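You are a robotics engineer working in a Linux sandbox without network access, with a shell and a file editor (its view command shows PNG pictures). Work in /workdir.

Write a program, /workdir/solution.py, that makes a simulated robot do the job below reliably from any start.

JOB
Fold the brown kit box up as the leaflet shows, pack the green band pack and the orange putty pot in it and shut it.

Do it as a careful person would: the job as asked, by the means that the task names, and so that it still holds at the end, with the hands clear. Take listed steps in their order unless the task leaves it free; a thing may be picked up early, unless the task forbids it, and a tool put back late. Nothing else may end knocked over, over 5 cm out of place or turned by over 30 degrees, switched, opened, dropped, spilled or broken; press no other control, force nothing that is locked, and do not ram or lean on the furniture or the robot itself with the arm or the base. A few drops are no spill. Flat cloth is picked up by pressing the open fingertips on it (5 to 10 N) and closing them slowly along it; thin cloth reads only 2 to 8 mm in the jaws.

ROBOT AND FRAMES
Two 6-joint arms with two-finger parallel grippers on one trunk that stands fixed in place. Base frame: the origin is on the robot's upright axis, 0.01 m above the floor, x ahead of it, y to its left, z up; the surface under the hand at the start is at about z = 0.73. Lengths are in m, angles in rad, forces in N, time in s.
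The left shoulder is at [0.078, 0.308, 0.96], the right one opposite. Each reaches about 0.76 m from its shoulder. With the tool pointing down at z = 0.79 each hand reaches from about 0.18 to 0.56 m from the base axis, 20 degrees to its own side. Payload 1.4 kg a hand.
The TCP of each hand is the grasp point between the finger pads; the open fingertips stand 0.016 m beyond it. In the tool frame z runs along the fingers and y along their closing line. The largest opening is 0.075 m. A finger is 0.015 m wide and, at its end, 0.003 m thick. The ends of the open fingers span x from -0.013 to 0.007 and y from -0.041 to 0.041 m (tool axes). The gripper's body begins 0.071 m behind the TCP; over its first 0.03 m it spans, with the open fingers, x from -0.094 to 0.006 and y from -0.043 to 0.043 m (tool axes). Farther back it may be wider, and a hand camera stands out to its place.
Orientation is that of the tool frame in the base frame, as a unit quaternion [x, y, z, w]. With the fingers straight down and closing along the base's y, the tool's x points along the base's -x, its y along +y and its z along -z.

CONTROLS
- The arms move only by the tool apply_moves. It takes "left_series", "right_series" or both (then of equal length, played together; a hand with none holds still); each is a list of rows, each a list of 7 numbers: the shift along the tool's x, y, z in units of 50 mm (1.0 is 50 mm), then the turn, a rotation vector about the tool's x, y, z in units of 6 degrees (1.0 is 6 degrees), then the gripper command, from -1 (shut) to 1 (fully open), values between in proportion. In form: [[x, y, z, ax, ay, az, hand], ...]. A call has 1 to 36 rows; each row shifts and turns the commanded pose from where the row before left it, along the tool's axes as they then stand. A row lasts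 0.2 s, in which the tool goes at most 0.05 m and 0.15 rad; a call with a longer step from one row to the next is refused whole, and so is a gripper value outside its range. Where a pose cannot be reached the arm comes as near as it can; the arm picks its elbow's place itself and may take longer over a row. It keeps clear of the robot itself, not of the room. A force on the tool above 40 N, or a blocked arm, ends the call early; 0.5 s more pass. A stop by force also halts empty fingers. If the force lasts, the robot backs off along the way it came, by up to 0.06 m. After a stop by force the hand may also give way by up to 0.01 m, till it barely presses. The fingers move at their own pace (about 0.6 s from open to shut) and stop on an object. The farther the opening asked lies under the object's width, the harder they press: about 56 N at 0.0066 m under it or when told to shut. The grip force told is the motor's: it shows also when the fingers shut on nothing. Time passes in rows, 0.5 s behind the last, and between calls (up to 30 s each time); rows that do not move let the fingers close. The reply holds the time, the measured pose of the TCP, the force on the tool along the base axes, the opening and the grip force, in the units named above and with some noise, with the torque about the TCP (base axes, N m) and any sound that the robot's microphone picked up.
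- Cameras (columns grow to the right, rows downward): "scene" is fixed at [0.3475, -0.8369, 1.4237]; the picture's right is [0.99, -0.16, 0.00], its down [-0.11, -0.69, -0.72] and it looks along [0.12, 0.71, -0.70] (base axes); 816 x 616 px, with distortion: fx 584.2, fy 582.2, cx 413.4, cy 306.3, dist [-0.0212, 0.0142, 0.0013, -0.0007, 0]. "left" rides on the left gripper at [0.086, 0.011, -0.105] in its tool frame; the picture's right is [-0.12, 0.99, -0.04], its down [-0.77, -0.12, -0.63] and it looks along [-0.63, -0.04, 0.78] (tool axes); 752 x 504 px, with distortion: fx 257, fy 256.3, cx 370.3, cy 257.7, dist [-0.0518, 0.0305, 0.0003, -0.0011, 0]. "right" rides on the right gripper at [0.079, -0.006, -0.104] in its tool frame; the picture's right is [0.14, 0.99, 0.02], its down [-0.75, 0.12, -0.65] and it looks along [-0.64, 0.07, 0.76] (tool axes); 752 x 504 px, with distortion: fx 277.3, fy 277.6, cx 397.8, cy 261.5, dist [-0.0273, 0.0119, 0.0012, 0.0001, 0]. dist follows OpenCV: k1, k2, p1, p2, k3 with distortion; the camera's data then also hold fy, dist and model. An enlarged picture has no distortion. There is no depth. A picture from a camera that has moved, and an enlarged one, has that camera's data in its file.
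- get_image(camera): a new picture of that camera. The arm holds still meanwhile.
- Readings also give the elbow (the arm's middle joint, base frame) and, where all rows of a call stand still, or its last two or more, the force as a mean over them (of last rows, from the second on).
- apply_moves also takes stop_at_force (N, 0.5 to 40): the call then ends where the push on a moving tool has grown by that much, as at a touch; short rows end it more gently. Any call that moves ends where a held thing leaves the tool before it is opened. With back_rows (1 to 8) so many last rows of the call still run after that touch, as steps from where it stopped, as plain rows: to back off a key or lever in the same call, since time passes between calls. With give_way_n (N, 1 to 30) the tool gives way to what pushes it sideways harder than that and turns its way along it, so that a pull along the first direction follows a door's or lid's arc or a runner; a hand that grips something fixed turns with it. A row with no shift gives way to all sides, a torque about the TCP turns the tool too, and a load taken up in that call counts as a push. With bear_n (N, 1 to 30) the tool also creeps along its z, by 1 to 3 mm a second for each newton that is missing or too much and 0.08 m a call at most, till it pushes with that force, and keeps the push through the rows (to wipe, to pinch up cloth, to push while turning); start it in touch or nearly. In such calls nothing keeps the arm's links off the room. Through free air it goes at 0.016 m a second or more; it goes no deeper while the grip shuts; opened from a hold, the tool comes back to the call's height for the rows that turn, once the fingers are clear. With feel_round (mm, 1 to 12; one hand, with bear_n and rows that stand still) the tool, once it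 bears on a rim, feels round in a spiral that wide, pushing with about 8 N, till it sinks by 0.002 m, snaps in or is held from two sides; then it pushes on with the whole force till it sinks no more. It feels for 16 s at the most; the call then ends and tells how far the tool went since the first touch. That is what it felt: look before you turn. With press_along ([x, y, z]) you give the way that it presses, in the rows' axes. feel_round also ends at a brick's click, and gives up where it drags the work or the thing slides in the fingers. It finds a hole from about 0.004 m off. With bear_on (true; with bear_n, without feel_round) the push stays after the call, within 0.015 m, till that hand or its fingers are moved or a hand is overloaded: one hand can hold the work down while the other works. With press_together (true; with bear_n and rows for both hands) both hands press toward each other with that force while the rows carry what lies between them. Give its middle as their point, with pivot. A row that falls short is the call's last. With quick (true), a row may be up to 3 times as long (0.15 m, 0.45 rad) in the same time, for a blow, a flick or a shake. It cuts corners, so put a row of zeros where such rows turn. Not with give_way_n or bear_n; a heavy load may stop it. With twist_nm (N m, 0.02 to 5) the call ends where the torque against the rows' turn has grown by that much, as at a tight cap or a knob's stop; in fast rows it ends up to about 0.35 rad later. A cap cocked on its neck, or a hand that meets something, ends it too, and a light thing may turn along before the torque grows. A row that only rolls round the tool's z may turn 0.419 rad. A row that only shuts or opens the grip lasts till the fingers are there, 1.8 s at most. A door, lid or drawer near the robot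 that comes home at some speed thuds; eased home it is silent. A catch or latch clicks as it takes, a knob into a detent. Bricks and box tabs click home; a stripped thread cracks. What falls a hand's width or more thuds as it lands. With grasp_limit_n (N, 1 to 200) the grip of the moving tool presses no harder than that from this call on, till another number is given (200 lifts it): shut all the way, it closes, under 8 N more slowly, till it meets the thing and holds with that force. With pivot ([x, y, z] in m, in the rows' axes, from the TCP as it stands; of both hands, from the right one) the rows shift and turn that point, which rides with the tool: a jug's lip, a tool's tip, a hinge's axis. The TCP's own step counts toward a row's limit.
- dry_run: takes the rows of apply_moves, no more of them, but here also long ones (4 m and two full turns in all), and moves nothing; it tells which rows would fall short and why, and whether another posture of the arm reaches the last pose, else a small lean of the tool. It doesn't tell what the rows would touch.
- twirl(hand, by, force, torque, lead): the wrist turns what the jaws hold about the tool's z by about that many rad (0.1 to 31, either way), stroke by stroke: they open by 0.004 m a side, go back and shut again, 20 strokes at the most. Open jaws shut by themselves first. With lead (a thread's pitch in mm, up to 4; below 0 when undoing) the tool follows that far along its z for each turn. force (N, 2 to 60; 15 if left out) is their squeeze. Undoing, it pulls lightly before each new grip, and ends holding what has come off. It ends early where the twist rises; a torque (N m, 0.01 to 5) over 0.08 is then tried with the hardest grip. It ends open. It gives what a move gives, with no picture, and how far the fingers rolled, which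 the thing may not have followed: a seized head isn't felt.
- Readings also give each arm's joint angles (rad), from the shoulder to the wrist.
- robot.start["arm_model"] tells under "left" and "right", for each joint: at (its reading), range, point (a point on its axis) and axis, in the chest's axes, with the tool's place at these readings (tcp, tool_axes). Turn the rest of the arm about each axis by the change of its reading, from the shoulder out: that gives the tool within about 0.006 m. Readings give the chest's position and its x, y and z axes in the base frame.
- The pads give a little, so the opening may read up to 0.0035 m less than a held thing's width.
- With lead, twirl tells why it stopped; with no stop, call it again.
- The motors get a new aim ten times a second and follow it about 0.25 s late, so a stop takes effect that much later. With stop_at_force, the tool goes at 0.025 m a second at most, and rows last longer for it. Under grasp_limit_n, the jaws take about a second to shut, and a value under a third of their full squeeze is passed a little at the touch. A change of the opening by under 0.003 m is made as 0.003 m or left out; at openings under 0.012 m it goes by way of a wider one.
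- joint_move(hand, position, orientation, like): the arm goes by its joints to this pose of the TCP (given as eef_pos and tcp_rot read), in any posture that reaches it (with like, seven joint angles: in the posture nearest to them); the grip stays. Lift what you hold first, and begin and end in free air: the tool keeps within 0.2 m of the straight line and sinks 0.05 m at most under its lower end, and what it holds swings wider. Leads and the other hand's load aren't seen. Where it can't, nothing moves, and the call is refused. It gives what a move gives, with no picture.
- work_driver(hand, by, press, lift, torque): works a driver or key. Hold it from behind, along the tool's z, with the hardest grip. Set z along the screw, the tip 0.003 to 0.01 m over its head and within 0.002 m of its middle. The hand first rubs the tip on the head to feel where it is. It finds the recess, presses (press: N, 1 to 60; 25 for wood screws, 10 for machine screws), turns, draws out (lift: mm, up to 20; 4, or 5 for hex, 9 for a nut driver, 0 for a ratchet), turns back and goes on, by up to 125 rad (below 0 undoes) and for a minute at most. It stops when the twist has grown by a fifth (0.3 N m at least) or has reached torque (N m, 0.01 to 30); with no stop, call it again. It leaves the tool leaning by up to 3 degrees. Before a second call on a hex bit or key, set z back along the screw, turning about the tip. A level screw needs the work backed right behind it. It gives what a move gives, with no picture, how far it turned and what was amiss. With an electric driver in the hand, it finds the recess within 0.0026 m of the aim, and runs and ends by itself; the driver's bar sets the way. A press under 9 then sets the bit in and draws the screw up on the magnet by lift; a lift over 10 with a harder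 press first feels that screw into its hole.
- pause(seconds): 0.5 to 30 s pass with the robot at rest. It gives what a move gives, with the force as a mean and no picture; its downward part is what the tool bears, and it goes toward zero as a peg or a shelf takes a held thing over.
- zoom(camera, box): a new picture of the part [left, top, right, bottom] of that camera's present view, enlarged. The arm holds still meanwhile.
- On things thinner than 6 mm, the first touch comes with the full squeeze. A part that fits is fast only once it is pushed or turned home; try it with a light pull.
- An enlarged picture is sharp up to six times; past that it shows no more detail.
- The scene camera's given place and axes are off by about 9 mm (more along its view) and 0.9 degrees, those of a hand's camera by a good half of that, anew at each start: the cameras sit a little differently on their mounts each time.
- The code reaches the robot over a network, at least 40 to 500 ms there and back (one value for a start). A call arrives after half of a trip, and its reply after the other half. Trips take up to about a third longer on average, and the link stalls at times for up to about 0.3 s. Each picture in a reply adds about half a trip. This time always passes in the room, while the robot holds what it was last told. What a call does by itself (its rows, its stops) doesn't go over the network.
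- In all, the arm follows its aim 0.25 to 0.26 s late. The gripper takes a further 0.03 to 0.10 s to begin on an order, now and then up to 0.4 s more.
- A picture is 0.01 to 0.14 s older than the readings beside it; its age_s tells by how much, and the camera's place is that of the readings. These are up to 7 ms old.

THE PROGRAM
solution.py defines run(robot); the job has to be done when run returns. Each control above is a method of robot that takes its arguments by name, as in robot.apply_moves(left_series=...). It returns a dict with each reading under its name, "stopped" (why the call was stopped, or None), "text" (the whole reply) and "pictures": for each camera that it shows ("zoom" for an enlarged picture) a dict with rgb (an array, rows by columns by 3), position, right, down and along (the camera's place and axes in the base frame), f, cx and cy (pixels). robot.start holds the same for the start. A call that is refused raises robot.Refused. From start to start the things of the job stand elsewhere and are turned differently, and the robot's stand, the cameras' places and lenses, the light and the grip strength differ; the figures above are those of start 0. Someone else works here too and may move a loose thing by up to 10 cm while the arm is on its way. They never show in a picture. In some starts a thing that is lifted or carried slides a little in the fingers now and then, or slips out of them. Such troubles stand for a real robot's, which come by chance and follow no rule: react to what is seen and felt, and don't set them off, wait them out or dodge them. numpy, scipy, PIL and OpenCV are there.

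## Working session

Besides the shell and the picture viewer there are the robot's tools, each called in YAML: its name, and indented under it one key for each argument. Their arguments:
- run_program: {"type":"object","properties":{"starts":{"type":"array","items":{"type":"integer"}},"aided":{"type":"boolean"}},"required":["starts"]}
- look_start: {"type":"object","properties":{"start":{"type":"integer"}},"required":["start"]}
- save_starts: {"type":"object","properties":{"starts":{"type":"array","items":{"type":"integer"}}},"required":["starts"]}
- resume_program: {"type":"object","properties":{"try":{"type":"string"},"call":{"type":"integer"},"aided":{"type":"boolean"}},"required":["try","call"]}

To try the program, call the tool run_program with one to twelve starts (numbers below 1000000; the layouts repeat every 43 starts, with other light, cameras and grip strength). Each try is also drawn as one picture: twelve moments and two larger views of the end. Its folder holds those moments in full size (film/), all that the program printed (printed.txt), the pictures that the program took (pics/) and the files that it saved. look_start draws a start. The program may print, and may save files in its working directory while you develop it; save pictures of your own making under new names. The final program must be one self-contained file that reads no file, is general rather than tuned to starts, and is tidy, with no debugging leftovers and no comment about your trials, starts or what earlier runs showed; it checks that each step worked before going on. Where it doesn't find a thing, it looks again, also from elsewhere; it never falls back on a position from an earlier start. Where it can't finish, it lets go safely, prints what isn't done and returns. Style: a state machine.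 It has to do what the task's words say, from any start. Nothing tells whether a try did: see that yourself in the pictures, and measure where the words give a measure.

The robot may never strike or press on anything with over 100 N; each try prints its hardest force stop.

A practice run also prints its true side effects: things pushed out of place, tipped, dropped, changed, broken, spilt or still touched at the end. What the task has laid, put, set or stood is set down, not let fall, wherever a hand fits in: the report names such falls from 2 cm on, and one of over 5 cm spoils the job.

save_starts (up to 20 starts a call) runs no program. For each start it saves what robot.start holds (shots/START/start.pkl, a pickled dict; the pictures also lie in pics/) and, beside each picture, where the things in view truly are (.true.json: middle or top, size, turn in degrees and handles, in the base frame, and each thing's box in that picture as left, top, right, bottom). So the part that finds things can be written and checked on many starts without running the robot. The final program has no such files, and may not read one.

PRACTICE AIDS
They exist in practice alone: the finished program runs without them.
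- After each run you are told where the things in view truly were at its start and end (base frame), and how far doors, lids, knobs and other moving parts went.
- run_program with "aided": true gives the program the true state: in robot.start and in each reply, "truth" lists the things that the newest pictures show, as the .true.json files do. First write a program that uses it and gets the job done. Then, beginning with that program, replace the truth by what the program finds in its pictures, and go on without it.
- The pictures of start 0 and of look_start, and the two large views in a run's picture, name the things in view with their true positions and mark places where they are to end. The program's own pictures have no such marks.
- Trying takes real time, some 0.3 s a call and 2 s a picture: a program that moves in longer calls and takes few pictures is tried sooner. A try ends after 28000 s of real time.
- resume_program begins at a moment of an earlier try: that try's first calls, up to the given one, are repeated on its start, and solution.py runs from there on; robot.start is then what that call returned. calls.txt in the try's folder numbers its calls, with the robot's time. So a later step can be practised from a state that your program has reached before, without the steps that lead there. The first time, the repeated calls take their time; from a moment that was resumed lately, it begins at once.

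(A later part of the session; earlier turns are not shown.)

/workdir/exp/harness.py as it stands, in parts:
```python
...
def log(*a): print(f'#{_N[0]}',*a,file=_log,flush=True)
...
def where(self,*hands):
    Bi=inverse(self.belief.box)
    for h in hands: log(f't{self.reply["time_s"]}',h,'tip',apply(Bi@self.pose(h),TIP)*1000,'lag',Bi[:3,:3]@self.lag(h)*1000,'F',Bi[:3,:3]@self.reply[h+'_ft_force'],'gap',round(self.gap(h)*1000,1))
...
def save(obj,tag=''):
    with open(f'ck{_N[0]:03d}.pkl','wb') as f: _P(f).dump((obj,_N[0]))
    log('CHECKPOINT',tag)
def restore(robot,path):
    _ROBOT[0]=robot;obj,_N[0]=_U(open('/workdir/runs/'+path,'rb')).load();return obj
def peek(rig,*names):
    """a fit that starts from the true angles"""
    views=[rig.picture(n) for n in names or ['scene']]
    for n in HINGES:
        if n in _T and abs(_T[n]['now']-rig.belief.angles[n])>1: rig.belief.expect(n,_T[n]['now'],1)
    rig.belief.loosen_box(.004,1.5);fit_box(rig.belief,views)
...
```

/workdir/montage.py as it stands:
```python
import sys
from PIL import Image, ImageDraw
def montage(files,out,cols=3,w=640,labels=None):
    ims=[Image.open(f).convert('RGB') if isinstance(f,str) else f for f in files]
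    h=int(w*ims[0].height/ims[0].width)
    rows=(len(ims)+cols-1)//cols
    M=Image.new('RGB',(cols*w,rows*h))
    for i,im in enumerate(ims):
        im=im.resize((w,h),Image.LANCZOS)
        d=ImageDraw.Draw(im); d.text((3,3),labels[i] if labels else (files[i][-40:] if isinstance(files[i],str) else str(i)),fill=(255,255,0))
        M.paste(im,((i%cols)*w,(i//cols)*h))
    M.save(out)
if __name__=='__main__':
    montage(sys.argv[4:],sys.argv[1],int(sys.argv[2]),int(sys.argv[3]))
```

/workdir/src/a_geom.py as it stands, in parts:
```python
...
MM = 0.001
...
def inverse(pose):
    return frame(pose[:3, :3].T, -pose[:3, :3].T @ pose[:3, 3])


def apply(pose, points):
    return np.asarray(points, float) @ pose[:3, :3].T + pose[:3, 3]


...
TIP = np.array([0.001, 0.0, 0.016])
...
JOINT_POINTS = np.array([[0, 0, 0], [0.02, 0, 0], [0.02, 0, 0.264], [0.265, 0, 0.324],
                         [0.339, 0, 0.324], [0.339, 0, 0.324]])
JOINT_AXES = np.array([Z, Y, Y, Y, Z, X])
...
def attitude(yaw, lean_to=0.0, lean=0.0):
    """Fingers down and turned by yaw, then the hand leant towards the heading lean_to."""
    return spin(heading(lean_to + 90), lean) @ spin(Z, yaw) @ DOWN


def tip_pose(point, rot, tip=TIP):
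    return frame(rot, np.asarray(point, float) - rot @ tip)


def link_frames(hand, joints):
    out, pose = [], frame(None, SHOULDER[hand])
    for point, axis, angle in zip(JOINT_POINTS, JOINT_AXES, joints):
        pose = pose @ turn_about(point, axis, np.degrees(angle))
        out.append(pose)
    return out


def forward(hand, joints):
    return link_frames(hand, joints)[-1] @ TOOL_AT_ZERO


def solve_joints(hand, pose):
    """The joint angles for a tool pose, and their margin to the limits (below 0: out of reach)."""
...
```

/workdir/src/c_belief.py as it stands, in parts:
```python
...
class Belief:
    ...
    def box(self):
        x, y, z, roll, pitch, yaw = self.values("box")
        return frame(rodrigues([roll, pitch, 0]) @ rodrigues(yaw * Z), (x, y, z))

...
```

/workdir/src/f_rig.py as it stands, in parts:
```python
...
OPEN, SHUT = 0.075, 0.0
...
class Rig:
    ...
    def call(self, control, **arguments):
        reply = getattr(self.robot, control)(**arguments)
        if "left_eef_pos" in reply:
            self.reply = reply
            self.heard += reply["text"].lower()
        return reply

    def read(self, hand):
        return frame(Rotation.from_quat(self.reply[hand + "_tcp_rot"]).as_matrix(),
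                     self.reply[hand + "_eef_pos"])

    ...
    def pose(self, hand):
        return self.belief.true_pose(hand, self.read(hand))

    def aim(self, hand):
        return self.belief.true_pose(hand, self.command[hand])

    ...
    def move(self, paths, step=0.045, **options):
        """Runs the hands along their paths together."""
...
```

run_program:
  starts: [15]
  aided: true

```text
start 15: the program ran to its end; ended at 83 s after 48 calls; force stops 0; side effects: kit box is still touched; picture: runs/006_start15/film.png
truly, at the start (base frame, m): brown kit box middle [0.433, -0.085, 0.738], turned -160.0 degrees; green band pack middle [0.64, 0.066, 0.755], turned 105.0 degrees; brown kit box inside top [0.434, -0.086, 0.739], turned -160.0 degrees; orange putty pot middle [0.646, -0.069, 0.758], turned 53.0 degrees; brown kit box right side middle [0.322, -0.124, 0.738], turned to 0.0 degrees (shut 90.0, open 0.0); brown kit box inner wall middle [0.377, 0.073, 0.738], turned to -0.0 degrees (shut 90.0, open 0.0); brown kit box right back ear middle [0.358, -0.226, 0.738], turned to 0.0 degrees (shut 90.0, open 0.0); suction unit middle [0.404, 0.22, 0.795], turned -178.0 degrees; brown kit box wall top middle [0.387, 0.045, 0.738], turned to -0.0 degrees (shut 90.0, open 0.0); brown kit box front wall middle [0.397, 0.017, 0.738], turned to -0.0 degrees (shut 90.0, open 0.0); brown kit box right front ear middle [0.286, -0.023, 0.738], turned to -0.0 degrees (shut 90.0, open 0.0); brown kit box back wall middle [0.469, -0.187, 0.738], turned to -0.0 degrees (shut 90.0, open 0.0); brown kit box right lid wing middle [0.404, -0.323, 0.738], turned to 0.0 degrees (shut 90.0, open 0.0); brown kit box left front ear middle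 [0.508, 0.056, 0.738], turned to -0.0 degrees (shut 90.0, open 0.0); brown kit box lid middle [0.504, -0.284, 0.738], turned to 0.0 degrees (shut 90.0, open 0.0); green plug middle [0.302, 0.305, 0.753], turned 92.0 degrees
truly, at the end (base frame, m): brown kit box middle [0.449, -0.099, 0.738], turned -161.0 degrees; green band pack middle [0.64, 0.066, 0.755], turned 105.0 degrees; brown kit box inside top [0.449, -0.101, 0.739], turned -161.0 degrees; orange putty pot middle [0.646, -0.069, 0.758], turned 53.0 degrees; brown kit box front wall middle [0.413, 0.003, 0.738], turned to 0.0 degrees (shut 90.0, open 0.0); brown kit box wall top middle [0.403, 0.031, 0.738], turned to -0.0 degrees (shut 90.0, open 0.0); brown kit box right back ear middle [0.373, -0.24, 0.738], turned to 0.0 degrees (shut 90.0, open 0.0); brown kit box right side middle [0.337, -0.138, 0.738], turned to -0.0 degrees (shut 90.0, open 0.0); brown kit box left front ear middle [0.525, 0.041, 0.738], turned to 0.0 degrees (shut 90.0, open 0.0); brown kit box left side middle [0.56, -0.06, 0.738], turned to 0.0 degrees (shut 90.0, open 0.0); brown kit box inner wall middle [0.393, 0.059, 0.738], turned to -0.0 degrees (shut 90.0, open 0.0); brown kit box right front ear middle [0.302, -0.037, 0.738], turned to 0.0 degrees (shut 90.0, open 0.0); brown kit box back wall middle [0.484, -0.202, 0.738], turned to 0.0 degrees (shut 90.0, open 0.0); brown kit box right lid wing middle [0.418, -0.337, 0.738], turned to 0.0 degrees (shut 90.0, open 0.0); brown kit box left back ear middle [0.596, -0.162, 0.738], turned to 0.0 degrees (shut 90.0, open 0.0); kit goods board middle [0.643, 0.022, 0.741], turned -78.0 degrees
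truly, parts that move: brown kit box right side turns from 90 (shut) to 0 (open) degrees: 0 at the start, 0 to 0 on the way, -0 at the end; brown kit box inner wall turns from 90 (shut) to 0 (open) degrees: -0 at the start, -0 to -0 on the way, -0 at the end; brown kit box right back ear turns from 90 (shut) to 0 (open) degrees: 0 at the start, 0 to 0 on the way, 0 at the end; brown kit box wall top turns from 90 (shut) to 0 (open) degrees: -0 at the start, -0 to -0 on the way, -0 at the end; brown kit box front wall turns from 90 (shut) to 0 (open) degrees: -0 at the start, -0 to -0 on the way, 0 at the end; brown kit box right front ear turns from 90 (shut) to 0 (open) degrees: -0 at the start, -0 to -0 on the way, 0 at the end; brown kit box back wall turns from 90 (shut) to 0 (open) degrees: -0 at the start, -0 to -0 on the way, 0 at the end; brown kit box right lid wing turns from 90 (shut) to 0 (open) degrees: 0 at the start, 0 to 0 on the way, 0 at the end
```

```bash
cd /workdir; D=$(./last); cat $D/log.txt; python3 montage.py tmp/m.png 3 560 $(ls $D/pics/*.png | tail -12 | sed -n '1p;3p;5p;7p;10p;11p;12p')
```

```text
#0 /workdir/runs/006_start15 True
#1 fit s330/338 box [432. -89. 738.] 20.0 d [-1. -4. -0.] 0  
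#10 True [ 0.   0.1  4.5 -0.  -0.  -0.1]
#10 fit l177/178 box [438. -89. 743.] 19.6 d [ 5. -4.  5.] 0  
#10 fit l215/217 box [439. -88. 741.] 19.6 
#10 fit l182/189 box [442. -88. 742.] 19.3 
#10 True [-0.1  2.4 -9.3 -1.2  0.3 -2.7]
#10 fit r218/219 box [442. -90. 741.] 19.2 
#10 fit r159/159 box [440. -91. 742.] 19.2 
#10 fit r155/155 box [441. -92. 742.] 19.2 
#13 fit l183/185 r116/118 box [439. -91. 735.] 19.3 d [ 6. -6. -3.] -1  
#14 t26.0 left tip [28.9 52.8  4.6] lag [-1.1  2.9 -0.1] F [-2.7  4.2  1.6] gap 0.0
#15 t27.6 left tip [29.  52.2  1.6] lag [-1.   2.4  1.9] F [-3.8  4.6  4.8] gap 0.0
#16 t29.0 left tip [29.8 50.9  0.6] lag [-0.2  1.   5.8] F [-3.5  4.9 11.5] gap 0.0
#17 t30.5 left tip [30.5 46.6 -0.4] lag [ 0.5 -3.2  9.6] F [-4.6  7.2 17.8] gap 0.0
#18 t32.1 left tip [33.9 38.3 -1.6] lag [  4.  -11.7  17.9] F [-5.6 11.3 27.3] gap 0.0
#20 fit l146/151 s258/259 box [447. -97. 734.] 18.9 d [ 2. -0. -4.] 0  
#21 t36.3 right tip [-157.7  -50.1    5. ] lag [-2.7 -0.   0.1] F [-2.7  1.6  1.4] gap 0.0
#22 t37.8 right tip [-156.7  -50.3    0.7] lag [-1.6 -0.2  0.8] F [-0.3  0.4  2.7] gap 0.0
#23 t39.0 right tip [-156.7  -50.7   -0.3] lag [-1.5 -0.7  2.8] F [-4.7  0.4 18. ] gap 0.0
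#24 t40.3 right tip [-158.1  -50.3   -2.2] lag [-2.9 -0.3  4.1] F [-3.4  0.2 30. ] gap 0.0
#26 fit r97/101 s248/249 box [ 451. -100.  733.] 18.8 d [ 6. -3. -5.] 0  
#26 CHECKPOINT 
#27 t44.0 right tip [-160.5  -46.9   -2. ] lag [-13.4   3.2   4. ] F [-8.1 -0.2 36.5] gap 0.0
#28 t45.7 right tip [-160.2  -47.    -2. ] lag [-20.1   3.1   4.4] F [-8.7  0.1 36.8] gap 0.0
#29 t47.3 right tip [-160.   -46.8   -2.1] lag [-26.9   3.4   4.6] F [-8.5  0.2 37.5] gap 0.0
#30 t49.0 right tip [-159.6  -46.6   -2.1] lag [-33.6   3.6   5. ] F [-9.2 -0.1 37.2] gap 0.0
#32 fit r84/84 s254/255 box [ 452. -101.  733.] 18.8 d [ 6. -3. -5.] 0  
#33 t53.0 right tip [-139.4  -48.9    4.9] lag [-14.4   1.2  -1.8] F [-1.8 -0.4 -2.1] gap 0.0
#34 fit s253/256 box [ 452. -100.  733.] 19.0 d [ 4. -1. -5.] 0  
#35 t55.8 right tip [-122.2  -50.1   16.2] lag [-0.4 -0.1 -0.8] F [ 0.   0.3 -3.5] gap 0.0
#36 fit s260/261 box [ 452. -101.  733.] 19.1 d [ 4. -2. -5.] 0  
#37 t58.6 right tip [-115.8  -49.7   24.1] lag [ 0.4  0.3 -1.2] F [ 0.1 -0.6 -2.7] gap 0.0
#38 fit s269/276 box [ 451. -102.  733.] 19.3 d [ 3. -3. -5.] 0  
#39 t61.4 right tip [-109.1  -49.8   30.7] lag [-0.1  0.2 -1. ] F [-0.3  0.1 -3.2] gap 0.0
#40 fit s280/287 box [ 451. -102.  733.] 19.3 d [ 3. -3. -5.] 0  
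#41 t64.8 right tip [-90.5 -50.4  38.5] lag [ 1.1 -0.4  1.6] F [-4.1  1.6  0.9] gap 0.0
#42 fit s291/298 box [ 451. -103.  733.] 19.3 d [ 3. -4. -5.] 0  
#44 fit s251/252 box [ 452. -101.  733.] 19.1 d [ 4. -2. -5.] 0  
#48 fit s252/252 l146/151 r132/136 box [ 452. -103.  733.] 19.2 d [ 3. -4. -5.] 0  
#48 CHECKPOINT 
```

```bash
cd /workdir; cat >> src/a_geom.py <<'EOF'
JOINT_STIFFNESS = np.array([80.0, 80, 80, 10, 10, 10])


def joint_torques(hand, pose, force, point=TIP):
    joints = solve_joints(hand, pose)[0]
    return np.array([link[:3, :3] @ axis @ np.cross(apply(pose, point) - apply(link, at), force)
                     for link, at, axis in zip(link_frames(hand, joints), JOINT_POINTS, JOINT_AXES)])


def pressing(hand, pose, force, point=TIP):
    """The command under which the soft arm, held at this pose, pushes with this force."""
    joints = solve_joints(hand, pose)[0]
    pushed = forward(hand, joints + joint_torques(hand, pose, force, point) / JOINT_STIFFNESS)
    return pushed @ inverse(forward(hand, joints)) @ pose
EOF
cat > exp/e4.py <<'EOF'
def stiff(g,h):
    P=g.read(h);q=solve_joints(h,P)[0];dq=solve_joints(h,g.command[h])[0]-q
    t=joint_torques(h,P,-np.array(g.reply[h+'_ft_force']),np.zeros(3))-np.array([l[:3,:3]@a for l,a in zip(link_frames(h,q),JOINT_AXES)])@g.reply[h+'_torque']
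    log('dq mrad',dq*1000,'K',t/dq)
def main(robot):
    g=restore(robot,'006_start15/ck048.pkl');b=g.belief
    P=lambda x,y,z,R,tip=TIP:b.box@tip_pose(np.array([x,y,z])*MM,R,tip)
    F=lambda *f:b.box[:3,:3]@f
    stiff(g,'left')
    g.move({'left':[pressing('left',g.pose('left'),-15*Z),SHUT]},.005);g.where('left');stiff(g,'left')
    RR=attitude(90,270,10)
    g.move({'right':[P(-151,-40,12,RR),SHUT]},.02);peek(g,'right','scene')
    g.move({'right':[P(-151,-40,-3,RR)]},.004);g.where('right');stiff(g,'right')
    Q=g.pose('right');z0=apply(inverse(b.box)@Q,TIP)[2]*1000
    g.move({'right':[pressing('right',P(-146,-40,z0,RR),F(4.5,0,-3)),SHUT,SHUT]},.004);g.where('right');stiff(g,'right')
    peek(g,'right','scene');save(g)
    for a in [5,15,30,45,60]:
        c,s=np.cos(np.radians(a)),np.sin(np.radians(a))
        g.move({'right':[pressing('right',P(-94.5-52*c,-40,z0+52*s,RR),F(4*c,0,-2*s))]},.002);g.where('right')
        peek(g)
    g.move({'right':[P(-160,-40,50,RR)]},.01)
    peek(g);g.call('pause',seconds=10);peek(g,'scene','left','right');save(g)
EOF
./mk exp/e4.py; tail -2 runs/006_start15/calls.txt
```

```text
47 81.5 s get_image
48 82.2 s get_image
```

resume_program:
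  try: "006_start15"
  call: 48
  aided: true

```text
start 15: the program ran to its end; ended at 86 s after 1 calls; force stops 1, the hardest at 45 N; side effects: kit box is still touched; picture: runs/007_start15/film.png
truly, at the start (base frame, m): brown kit box middle [0.433, -0.085, 0.738], turned -160.0 degrees; green band pack middle [0.64, 0.066, 0.755], turned 105.0 degrees; brown kit box inside top [0.434, -0.086, 0.739], turned -160.0 degrees; orange putty pot middle [0.646, -0.069, 0.758], turned 53.0 degrees; brown kit box right side middle [0.322, -0.124, 0.738], turned to 0.0 degrees (shut 90.0, open 0.0); brown kit box inner wall middle [0.377, 0.073, 0.738], turned to -0.0 degrees (shut 90.0, open 0.0); brown kit box right back ear middle [0.358, -0.226, 0.738], turned to 0.0 degrees (shut 90.0, open 0.0); suction unit middle [0.404, 0.22, 0.795], turned -178.0 degrees; brown kit box wall top middle [0.387, 0.045, 0.738], turned to -0.0 degrees (shut 90.0, open 0.0); brown kit box front wall middle [0.397, 0.017, 0.738], turned to -0.0 degrees (shut 90.0, open 0.0); brown kit box right front ear middle [0.286, -0.023, 0.738], turned to -0.0 degrees (shut 90.0, open 0.0); brown kit box back wall middle [0.469, -0.187, 0.738], turned to -0.0 degrees (shut 90.0, open 0.0); brown kit box right lid wing middle [0.404, -0.323, 0.738], turned to 0.0 degrees (shut 90.0, open 0.0); brown kit box left front ear middle [0.508, 0.056, 0.738], turned to -0.0 degrees (shut 90.0, open 0.0); brown kit box lid middle [0.504, -0.284, 0.738], turned to 0.0 degrees (shut 90.0, open 0.0); green plug middle [0.302, 0.305, 0.753], turned 92.0 degrees
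truly, at the end (base frame, m): brown kit box middle [0.45, -0.101, 0.738], turned -161.0 degrees; green band pack middle [0.64, 0.066, 0.755], turned 105.0 degrees; brown kit box inside top [0.451, -0.102, 0.739], turned -161.0 degrees; orange putty pot middle [0.646, -0.069, 0.758], turned 53.0 degrees; brown kit box front wall middle [0.415, 0.002, 0.738], turned to 0.0 degrees (shut 90.0, open 0.0); brown kit box wall top middle [0.405, 0.03, 0.738], turned to -0.0 degrees (shut 90.0, open 0.0); brown kit box right back ear middle [0.374, -0.241, 0.738], turned to 0.0 degrees (shut 90.0, open 0.0); brown kit box right side middle [0.339, -0.139, 0.738], turned to 0.0 degrees (shut 90.0, open 0.0); brown kit box left front ear middle [0.527, 0.039, 0.738], turned to 0.0 degrees (shut 90.0, open 0.0); brown kit box left side middle [0.562, -0.062, 0.738], turned to 0.0 degrees (shut 90.0, open 0.0); brown kit box inner wall middle [0.396, 0.058, 0.738], turned to -0.0 degrees (shut 90.0, open 0.0); brown kit box right front ear middle [0.304, -0.037, 0.738], turned to 0.0 degrees (shut 90.0, open 0.0); brown kit box back wall middle [0.486, -0.203, 0.738], turned to 0.0 degrees (shut 90.0, open 0.0); brown kit box right lid wing middle [0.419, -0.338, 0.738], turned to 0.0 degrees (shut 90.0, open 0.0); brown kit box left back ear middle [0.597, -0.164, 0.738], turned to 0.0 degrees (shut 90.0, open 0.0); kit goods board middle [0.643, 0.022, 0.741], turned -78.0 degrees
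truly, parts that move: brown kit box right side turns from 90 (shut) to 0 (open) degrees: 0 at the start, 0 to 0 on the way, 0 at the end; brown kit box inner wall turns from 90 (shut) to 0 (open) degrees: -0 at the start, -0 to -0 on the way, -0 at the end; brown kit box right back ear turns from 90 (shut) to 0 (open) degrees: 0 at the start, 0 to 0 on the way, 0 at the end; brown kit box wall top turns from 90 (shut) to 0 (open) degrees: -0 at the start, -0 to -0 on the way, -0 at the end; brown kit box front wall turns from 90 (shut) to 0 (open) degrees: -0 at the start, -0 to -0 on the way, 0 at the end; brown kit box right front ear turns from 90 (shut) to 0 (open) degrees: -0 at the start, -0 to -0 on the way, 0 at the end; brown kit box back wall turns from 90 (shut) to 0 (open) degrees: -0 at the start, -0 to -0 on the way, 0 at the end; brown kit box right lid wing turns from 90 (shut) to 0 (open) degrees: 0 at the start, 0 to 0 on the way, 0 at the end
```

```bash
cd /workdir; D=$(./last); cat $D/log.txt; head -2 $D/calls.txt; tail -1 $D/calls.txt
```

```text
#48 dq mrad [ 0.5 23.8 11.5 31.8 16.3  0.8] K [ 96.1 384.4 304.   10.   18.  -69.3]
#49 TEXT stopped in row 11 (left hand): the force on the tool passed its limit at 45 N (the readings are from after the stop); the commanded pose is now the measured one ['stops so far: 1, the hardest at 45 N', 'stopped in row 11 (left hand): the force on the tool passed its limit at 45 N (the readings are from after the stop); the commanded pose is now the measured one']
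#49 Traceback (most recent call last):
  File "solution.py", line 823, in run
    try: main(robot)
         ~~~~^^^^^^^
  File "solution.py", line 834, in main
    g.move({'left':[pressing('left',g.pose('left'),-15*Z),SHUT]},.005);g.where('left');stiff(g,'left')
    ~~~~~~^^^^^^^^^^^^^^^^^^^^^^^^^^^^^^^^^^^^^^^^^^^^^^^^^^^^^^^^^^^^
  File "solution.py", line 732, in move
    raise Trouble("a move was cut short")
<run_path>.Trouble: a move was cut short

1 0.4 s zoom
2 3.9 s apply_moves
49 85.8 s apply_moves
```

```bash
cd /workdir; cat > exp/e5.py <<'EOF'
D=[]
def stiff(g,h):
    P=g.read(h);q=solve_joints(h,P)[0];dq=solve_joints(h,g.command[h])[0]-q
    t=joint_torques(h,P,-np.array(g.reply[h+'_ft_force']),np.zeros(3))-np.array([l[:3,:3]@a for l,a in zip(link_frames(h,q),JOINT_AXES)])@g.reply[h+'_torque']
    D.append((dq,t));log('dq',dq*1000,'t',(t*100).round(0),'F',g.reply[h+'_ft_force'],'tip',apply(inverse(g.belief.box)@g.pose(h),TIP)*1000)
def main(robot):
    g=restore(robot,'006_start15/ck048.pkl');b=g.belief
    P=lambda x,y,z,R,tip=TIP:b.box@tip_pose(np.array([x,y,z])*MM,R,tip)
    RR=attitude(90,270,10)
    g.move({'right':[P(-160,-40,12,RR),SHUT]},.02)
    for z in [3,1,0,-1,-2,-3,-4,-5]:
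        g.move({'right':[P(-160,-40,z,RR),SHUT,SHUT,SHUT]},.004);stiff(g,'right')
        if g.reply['right_ft_force'][2]>14: break
    g.call('pause',seconds=5);stiff(g,'right')
    q=solve_joints('right',g.aim('right'))[0]
    for j,d in [(0,.008),(0,-.008),(3,.08),(3,-.08),(4,.08),(4,-.08),(5,.05),(5,-.05)]:
        g.move({'right':[forward('right',q+np.eye(6)[j]*d),SHUT,SHUT,SHUT,SHUT]},.01);stiff(g,'right')
    for z in [-3,-2,-1,0,1,2,3]:
        g.move({'right':[P(-160,-40,z,RR),SHUT,SHUT,SHUT]},.004);stiff(g,'right')
    A=np.array(D);log((A[:,0]*A[:,1]).sum(0)/(A[:,0]**2).sum(0))
EOF
./mk exp/e5.py
```

```text
(no output)
```

resume_program:
  try: "006_start15"
  call: 48
  aided: true

```text
start 15: the program ran to its end; ended at 136 s after 24 calls; force stops 0; side effects: kit box is still touched; picture: runs/008_start15/film.png
truly, at the start (base frame, m): brown kit box middle [0.433, -0.085, 0.738], turned -160.0 degrees; green band pack middle [0.64, 0.066, 0.755], turned 105.0 degrees; brown kit box inside top [0.434, -0.086, 0.739], turned -160.0 degrees; orange putty pot middle [0.646, -0.069, 0.758], turned 53.0 degrees; brown kit box right side middle [0.322, -0.124, 0.738], turned to 0.0 degrees (shut 90.0, open 0.0); brown kit box inner wall middle [0.377, 0.073, 0.738], turned to -0.0 degrees (shut 90.0, open 0.0); brown kit box right back ear middle [0.358, -0.226, 0.738], turned to 0.0 degrees (shut 90.0, open 0.0); suction unit middle [0.404, 0.22, 0.795], turned -178.0 degrees; brown kit box wall top middle [0.387, 0.045, 0.738], turned to -0.0 degrees (shut 90.0, open 0.0); brown kit box front wall middle [0.397, 0.017, 0.738], turned to -0.0 degrees (shut 90.0, open 0.0); brown kit box right front ear middle [0.286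, -0.023, 0.738], turned to -0.0 degrees (shut 90.0, open 0.0); brown kit box back wall middle [0.469, -0.187, 0.738], turned to -0.0 degrees (shut 90.0, open 0.0); brown kit box right lid wing middle [0.404, -0.323, 0.738], turned to 0.0 degrees (shut 90.0, open 0.0); brown kit box left front ear middle [0.508, 0.056, 0.738], turned to -0.0 degrees (shut 90.0, open 0.0); brown kit box lid middle [0.504, -0.284, 0.738], turned to 0.0 degrees (shut 90.0, open 0.0); green plug middle [0.302, 0.305, 0.753], turned 92.0 degrees
truly, at the end (base frame, m): brown kit box middle [0.45, -0.1, 0.738], turned -161.0 degrees; green band pack middle [0.64, 0.066, 0.755], turned 105.0 degrees; brown kit box inside top [0.45, -0.102, 0.739], turned -161.0 degrees; orange putty pot middle [0.646, -0.069, 0.758], turned 53.0 degrees; brown kit box front wall middle [0.414, 0.002, 0.738], turned to 0.0 degrees (shut 90.0, open 0.0); brown kit box right side middle [0.338, -0.139, 0.738], turned to -0.0 degrees (shut 90.0, open 0.0); brown kit box right back ear middle [0.373, -0.241, 0.738], turned to 0.0 degrees (shut 90.0, open 0.0); brown kit box wall top middle [0.404, 0.03, 0.738], turned to -0.0 degrees (shut 90.0, open 0.0); brown kit box left front ear middle [0.526, 0.04, 0.738], turned to 0.0 degrees (shut 90.0, open 0.0); brown kit box left side middle [0.561, -0.062, 0.738], turned to 0.0 degrees (shut 90.0, open 0.0); brown kit box inner wall middle [0.395, 0.058, 0.738], turned to -0.0 degrees (shut 90.0, open 0.0); brown kit box right front ear middle [0.303, -0.037, 0.738], turned to 0.0 degrees (shut 90.0, open 0.0); brown kit box back wall middle [0.485, -0.203, 0.738], turned to 0.0 degrees (shut 90.0, open 0.0); brown kit box right lid wing middle [0.418, -0.338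, 0.738], turned to 0.0 degrees (shut 90.0, open 0.0); brown kit box left back ear middle [0.596, -0.163, 0.738], turned to 0.0 degrees (shut 90.0, open 0.0); kit goods board middle [0.643, 0.022, 0.741], turned -78.0 degrees
truly, parts that move: brown kit box right side turns from 90 (shut) to 0 (open) degrees: 0 at the start, 0 to 0 on the way, -0 at the end; brown kit box inner wall turns from 90 (shut) to 0 (open) degrees: -0 at the start, -0 to -0 on the way, -0 at the end; brown kit box right back ear turns from 90 (shut) to 0 (open) degrees: 0 at the start, 0 to 0 on the way, 0 at the end; brown kit box wall top turns from 90 (shut) to 0 (open) degrees: -0 at the start, -0 to -0 on the way, -0 at the end; brown kit box front wall turns from 90 (shut) to 0 (open) degrees: -0 at the start, -0 to -0 on the way, 0 at the end; brown kit box right front ear turns from 90 (shut) to 0 (open) degrees: -0 at the start, -0 to -0 on the way, 0 at the end; brown kit box back wall turns from 90 (shut) to 0 (open) degrees: -0 at the start, -0 to -0 on the way, 0 at the end; brown kit box right lid wing turns from 90 (shut) to 0 (open) degrees: 0 at the start, 0 to 0 on the way, 0 at the end
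```

```bash
cd /workdir; D=$(./last); cat $D/log.txt | tr -s ' '
```

```text
#50 dq [ 3.9 7.2 2.7 -14.4 -7.5 -2.9] t [12. 59. 48. 4. 6. -3.] F [0.6, -0.1, 2.2] tip [-161.2 -39.8 5.1]
#51 dq [ 5.1 5.5 3.7 -13.5 -7.4 -1.7] t [-0. 37. 36. 8. -5. -2.] F [0.4, 0.3, 1.2] tip [-160.8 -40.1 2.8]
#52 dq [ 4.3 5. 3.6 -12.6 -7.4 -2.5] t [-4. 52. 37. 1. -8. -1.] F [0.2, 0.3, 2.0] tip [-160.8 -39.8 1.7]
#53 dq [ 5.3 7.9 3.7 -15.6 -7.4 -1.5] t [ -5. 141. 68. -16. 1. -7.] F [-0.4, 0.2, 6.0] tip [-160.9 -40.1 1.4]
#54 dq [ 2.6 10.3 3.1 -15.9 -5.5 -3.1] t [-20. 271. 92. -53. -0. -12.] F [-2.0, 0.1, 12.3] tip [-160.8 -39.7 0.9]
#55 dq [ 2.7 14. 3.8 -20.1 -5.5 -3.1] t [ 2. 287. 85. -65. 15. -9.] F [-2.1, -1.0, 13.3] tip [-160.8 -39.7 0.9]
#56 dq [ 3.7 16.2 5.5 -25.8 -4.5 -1.8] t [-16. 399. 151. -67. 8. -14.] F [-2.3, -0.2, 17.7] tip [-160.9 -40.2 0.7]
#57 dq [ 3.4 16.7 4.6 -25.4 -4.5 -2.1] t [ 8. 392. 133. -75. 25. -12.] F [-2.3, -1.3, 17.7] tip [-161.1 -40.2 0.7]
#58 dq [ 5.1 13.1 9.8 -31.2 2.4 -6.6] t [ -2. 500. 323. 11. 27. -0.] F [1.3, 0.7, 19.0] tip [-161.2 -39.7 0.7]
#59 dq [ 1.1 13.4 10.2 -31.9 -7.1 -1.7] t [-101. 526. 300. -12. -29. -0.] F [-1.3, 3.4, 20.7] tip [-160.9 -41.2 0.7]
#60 dq [ 2.2 15.5 6.7 42.6 -1.8 -1. ] t [-44. 398. 290. 40. -8. 3.] F [1.1, 2.4, 14.1] tip [-163.7 -40.9 0.7]
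#61 dq [ 3.6 13.9 8.7 -105.7 -2. -7.3] t [-33. 512. 239. -59. 12. -1.] F [-1.5, 0.3, 21.8] tip [-159.9 -40.3 0.6]
#62 dq [ 8.2 13.1 10.3 -33.1 60.3 0.8] t [ 30. 462. 177. -77. 61. -10.] F [-1.7, -2.1, 20.4] tip [-161.5 -38.7 0.5]
#63 dq [ -2.4 15.6 6.4 -26.9 -64.1 -2.3] t [-100. 317. 94. -77. -54. -12.] F [-3.8, 2.4, 14.9] tip [-160.5 -42.3 0.9]
#64 dq [ -1.2 11.4 11.7 -26.4 5.5 7.3] t [-58. 401. 214. -26. -7. 3.] F [-0.9, 1.6, 16.4] tip [-161. -40.6 0.6]
#65 dq [ 0.2 12.1 10.9 -37.5 2.3 -22.7] t [-59. 462. 240. -31. -7. -11.] F [-1.4, 2.0, 18.9] tip [-161. -40.7 0.6]
#66 dq [ 0.4 11.3 6.8 -26.7 1.8 9.6] t [-41. 430. 304. 30. 11. 17.] F [1.4, 1.7, 15.7] tip [-161. -40.6 0.8]
#67 dq [ 1. 9. 5.4 -21.4 0.9 10. ] t [-44. 272. 169. -0. -3. 6.] F [0.0, 1.5, 10.6] tip [-160.8 -40.5 1. ]
#68 dq [ 1.6 6.9 2.8 -15.3 -0. 10.5] t [-47. 307. 222. 25. -6. 9.] F [0.8, 2.0, 11.1] tip [-160.8 -40.5 1.1]
#69 dq [ 2.8 3.5 2.3 -11.5 -0.1 8.9] t [-45. 192. 175. 42. -10. 10.] F [1.3, 2.2, 6.1] tip [-160.8 -40.9 1.2]
#70 dq [ 3. 1. 4.1 -6.5 -0.1 9.9] t [ -9. -15. -91. -63. -6. -9.] F [-2.4, -0.7, 1.5] tip [-159.1 -40.8 1.8]
#71 dq [ 4.6 -1.6 3.4 -3.7 -0.2 10.3] t [-12. -33. 14. 27. -7. 3.] F [0.7, 0.8, -2.2] tip [-159.2 -41.2 2.1]
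#72 dq [ 4. -5.5 4.5 -0.9 -0.2 9.7] t [ -8. -37. -46. -14. -9. -1.] F [-0.9, -0.1, -1.0] tip [-158.8 -41. 2.3]
#72 [ -8.3 287.6 243.4 8.1 8.8 5.6]
```

```bash
cd /workdir && ls && cat src/a_geom.py src/b_box.py
```

```text
__pycache__
dev.py
exp
last
mk
montage.py
pics
runs
shots
solution.py
src
start0
tmp
import cv2
import numpy as np
from scipy.spatial.transform import Rotation

# ----------------------------------------------------------------------------
# Geometry
# ----------------------------------------------------------------------------

MM = 0.001
X, Y, Z = np.eye(3)


def frame(rot=None, pos=(0, 0, 0)):
    out = np.eye(4)
    if rot is not None:
        out[:3, :3] = rot
    out[:3, 3] = pos
    return out


def rodrigues(vec):
    return cv2.Rodrigues(np.asarray(vec, float))[0]


def rotvec(rot):
    return Rotation.from_matrix(rot).as_rotvec()


def spin(axis, degrees):
    return rodrigues(np.asarray(axis, float) * np.radians(degrees))


def turn_about(point, axis, degrees):
    rot = spin(axis, degrees)
    return frame(rot, point - rot @ point)


def inverse(pose):
    return frame(pose[:3, :3].T, -pose[:3, :3].T @ pose[:3, 3])


def apply(pose, points):
    return np.asarray(points, float) @ pose[:3, :3].T + pose[:3, 3]


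def unit(vec):
    return vec / (np.linalg.norm(vec, axis=-1, keepdims=True) + 1e-12)


def heading(degrees):
    return np.array([np.cos(np.radians(degrees)), np.sin(np.radians(degrees)), 0.0])


def blend(a, b, share):
    rot = a[:3, :3] @ rodrigues(rotvec(a[:3, :3].T @ b[:3, :3]) * share)
    return frame(rot, a[:3, 3] + (b[:3, 3] - a[:3, 3]) * share)


# ----------------------------------------------------------------------------
# The arms
# ----------------------------------------------------------------------------

HANDS = ("left", "right")
DOWN = np.diag([-1.0, 1.0, -1.0])
TIP = np.array([0.001, 0.0, 0.016])
SHOULDER = {"left": np.array([0.06, 0.3, 0.96]), "right": np.array([0.06, -0.3, 0.96])}
JOINT_POINTS = np.array([[0, 0, 0], [0.02, 0, 0], [0.02, 0, 0.264], [0.265, 0, 0.324],
                         [0.339, 0, 0.324], [0.339, 0, 0.324]])
JOINT_AXES = np.array([Z, Y, Y, Y, Z, X])
JOINT_LOW = np.array([-2.58, -1.536, -1.536, -1.536, -1.536, -2.059])
JOINT_HIGH = np.array([2.58, 2.059, 1.483, 1.536, 1.536, 2.059])
TOOL_AT_ZERO = frame(np.array([-Z, Y, X]).T, (0.5053, 0, 0.28))
WRIST = np.array([-0.044, 0, -0.1663])


def attitude(yaw, lean_to=0.0, lean=0.0):
    """Fingers down and turned by yaw, then the hand leant towards the heading lean_to."""
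    return spin(heading(lean_to + 90), lean) @ spin(Z, yaw) @ DOWN


def tip_pose(point, rot, tip=TIP):
    return frame(rot, np.asarray(point, float) - rot @ tip)


def link_frames(hand, joints):
    out, pose = [], frame(None, SHOULDER[hand])
    for point, axis, angle in zip(JOINT_POINTS, JOINT_AXES, joints):
        pose = pose @ turn_about(point, axis, np.degrees(angle))
        out.append(pose)
    return out


def forward(hand, joints):
    return link_frames(hand, joints)[-1] @ TOOL_AT_ZERO


def solve_joints(hand, pose):
    """The joint angles for a tool pose, and their margin to the limits (below 0: out of reach)."""
    wrist = apply(pose, WRIST) - SHOULDER[hand]
    yaw = np.arctan2(wrist[1], wrist[0])
    rot = rodrigues(-yaw * Z) @ pose[:3, :3] @ TOOL_AT_ZERO[:3, :3].T
    pitch = np.arctan2(-rot[2, 0], rot[0, 0])
    swing = np.arcsin(np.clip(rot[1, 0], -1, 1))
    roll = np.arctan2(-rot[1, 2], rot[1, 1])
    out = np.hypot(*wrist[:2]) - 0.02 - 0.074 * np.cos(pitch)
    up = wrist[2] + 0.074 * np.sin(pitch)
    upper, fore, span = 0.264, np.hypot(0.245, 0.06), np.hypot(out, up)
    cosine = (span ** 2 - upper ** 2 - fore ** 2) / (2 * upper * fore)
    bend = np.arccos(np.clip(cosine, -1, 1))
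    shoulder = np.arctan2(out, up) - np.arctan2(fore * np.sin(bend), upper + fore * np.cos(bend))
    elbow = bend - np.arctan2(0.245, 0.06)
    joints = np.array([yaw, shoulder, elbow, pitch - shoulder - elbow, swing, roll])
    margin = min((joints - JOINT_LOW).min(), (JOINT_HIGH - joints).min(),
                 (upper + fore - 0.004 - span) * 10)
    return joints, margin


def block(xs, ys, zs):
    return np.array([(x, y, z) for x in xs for y in ys for z in zs], float)


def hand_parts(gap):
    """Convex pieces of a hand in its tool frame: the fingers first, then its body and camera."""
    levels = [(16, -4, 3), (-9, -27, 7.5), (-33, -50, 17), (-54, -92, 22), (-63, -92, 22)]
    parts = []
    for sign in (-1, 1):
        rings = [block((back, 7), (0, sign * thick), (z,)) * MM + sign * gap / 2 * Y
                 for z, back, thick in levels]
        parts += [np.vstack(pair) for pair in zip(rings, rings[1:])]
    parts.append(block((-94, 7), (-45, 45), (-63, -88)) * MM)
    parts.append(np.array([heading(a) * 30 + (-44, 0, z)
                           for a in range(0, 360, 45) for z in (-88, -195)]) * MM)
    parts.append(block((-20, 80), (-12, 12), (-112, -126)) * MM)
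    parts.append(np.array([(x, y, z) for y in (-22, 22) for x, z in
                           ((70, -116), (91, -95), (112, -116), (91, -137))]) * MM)
    return parts


LINK_PARTS = [(1, block((-15, 55), (-35, 35), (-30, 300)) * MM),
              (2, block((-15, 90), (-45, 45), (230, 355)) * MM),
              (2, block((60, 295), (-30, 30), (295, 353)) * MM),
              (3, block((237, 345), (-35, 35), (296, 375)) * MM),
              (3, block((309, 369), (-30, 30), (355, 415)) * MM)]
LINK_MASSES = [(1, 1.5, (0.02, 0, 0.13)), (2, 1.0, (0.14, 0, 0.32)), (3, 0.47, (0.32, 0, 0.38)),
               (4, 0.4, (0.34, 0, 0.33)), (5, 0.6, (0.42, 0, 0.32))]


def weight_torques(hand, joints):
    links = link_frames(hand, joints)
    points = np.array([apply(link, p) for link, p in zip(links, JOINT_POINTS)])
    axes = np.array([link[:3, :3] @ a for link, a in zip(links, JOINT_AXES)])
    torques = np.zeros(6)
    for index, mass, centre in LINK_MASSES:
        lever = apply(links[index], centre) - points
        moment = 9.8 * mass * (lever[:, 0] * axes[:, 1] - lever[:, 1] * axes[:, 0])
        torques[:index + 1] += moment[:index + 1]
    return torques


PLATFORM = ((-0.1, 0.185), (-0.46, 0.46), (0.845, 0.895))
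JOINT_STIFFNESS = np.array([80.0, 80, 80, 10, 10, 10])


def joint_torques(hand, pose, force, point=TIP):
    joints = solve_joints(hand, pose)[0]
    return np.array([link[:3, :3] @ axis @ np.cross(apply(pose, point) - apply(link, at), force)
                     for link, at, axis in zip(link_frames(hand, joints), JOINT_POINTS, JOINT_AXES)])


def pressing(hand, pose, force, point=TIP):
    """The command under which the soft arm, held at this pose, pushes with this force."""
    joints = solve_joints(hand, pose)[0]
    pushed = forward(hand, joints + joint_torques(hand, pose, force, point) / JOINT_STIFFNESS)
    return pushed @ inverse(forward(hand, joints)) @ pose


# ----------------------------------------------------------------------------
# The box: origin in the middle of its floor, y to the front wall, x to the far side
# ----------------------------------------------------------------------------

HALF_CARD = 1.5 * MM


class Panel:
    """A stiff panel of the blank: its hinge and its outline, in mm, as the blank lies flat."""

    def __init__(self, parent, hinge, outward, outline):
        self.parent = parent
        self.outward = np.asarray(outward, float)
        self.hinge = self.outward * hinge * MM
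        self.axis = np.cross(self.outward, Z)
        points = np.array([(x, y, 0.0) for x, y in outline]) * MM
        area = np.cross(points, np.roll(points, -1, 0))[:, 2].sum()
        self.outline = points if area > 0 else points[::-1]


def make_panels():
    def mirrored(half):
        return half + [(-x, y) for x, y in half[::-1]]

    def flipped(points, sx, sy=1):
        return [(sx * x, sy * y) for x, y in points]

    side = [(91.5, -78), (143.2, -78), (143.2, 78), (91.5, 78)]
    ear = [(94.6, 78), (141.5, 78), (141.5, 117), (131.4, 137), (94.6, 137)]
    wing = [(87.2, -140.7), (93.3, -140.9), (103.5, -147.5), (116, -161), (124.6, -174.7),
            (132.5, -190), (132.5, -263.5), (87.2, -281.5)]
    panels = {
        "floor": Panel(None, 0, Y, mirrored([(91.5, -81.5), (91.5, 81.5)])),
        "front": Panel("floor", 81.5, Y, mirrored([(91.3, 81.5), (91.3, 134.5)])),
        "rim": Panel("front", 134.5, Y, mirrored([(87.6, 134.5), (87.6, 141.4)])),
        "inner": Panel("rim", 141.4, Y, mirrored([(87.6, 141.4), (84.5, 189.8)])),
        "back": Panel("floor", 81.5, -Y, mirrored([(91.3, -81.5), (91.3, -134.6)])),
        "lid": Panel("back", 134.6, -Y, mirrored([(87.2, -134.6), (87.2, -287.3)])),
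        "flap": Panel("lid", 287.3, -Y, mirrored([(83.3, -287.3), (71.3, -333)])),
    }
    for name, sx in (("near", -1), ("far", 1)):
        panels[name] = Panel("floor", 91.5, sx * X, flipped(side, sx))
        panels[name + " front ear"] = Panel(name, 78, Y, flipped(ear, sx))
        panels[name + " back ear"] = Panel(name, 78, -Y, flipped(ear, sx, -1))
        panels[name + " wing"] = Panel("lid", 87.2, sx * X, flipped(wing, sx))
    return panels


PANELS = make_panels()
HINGES = [name for name in PANELS if name != "floor"]


def panel_frames(angles):
    """For each panel, the move from its place in the flat blank to its folded place."""
    frames = {"floor": np.eye(4)}
    for name in HINGES:
        panel = PANELS[name]
        frames[name] = frames[panel.parent] @ turn_about(panel.hinge, panel.axis, angles[name])
    return frames
```

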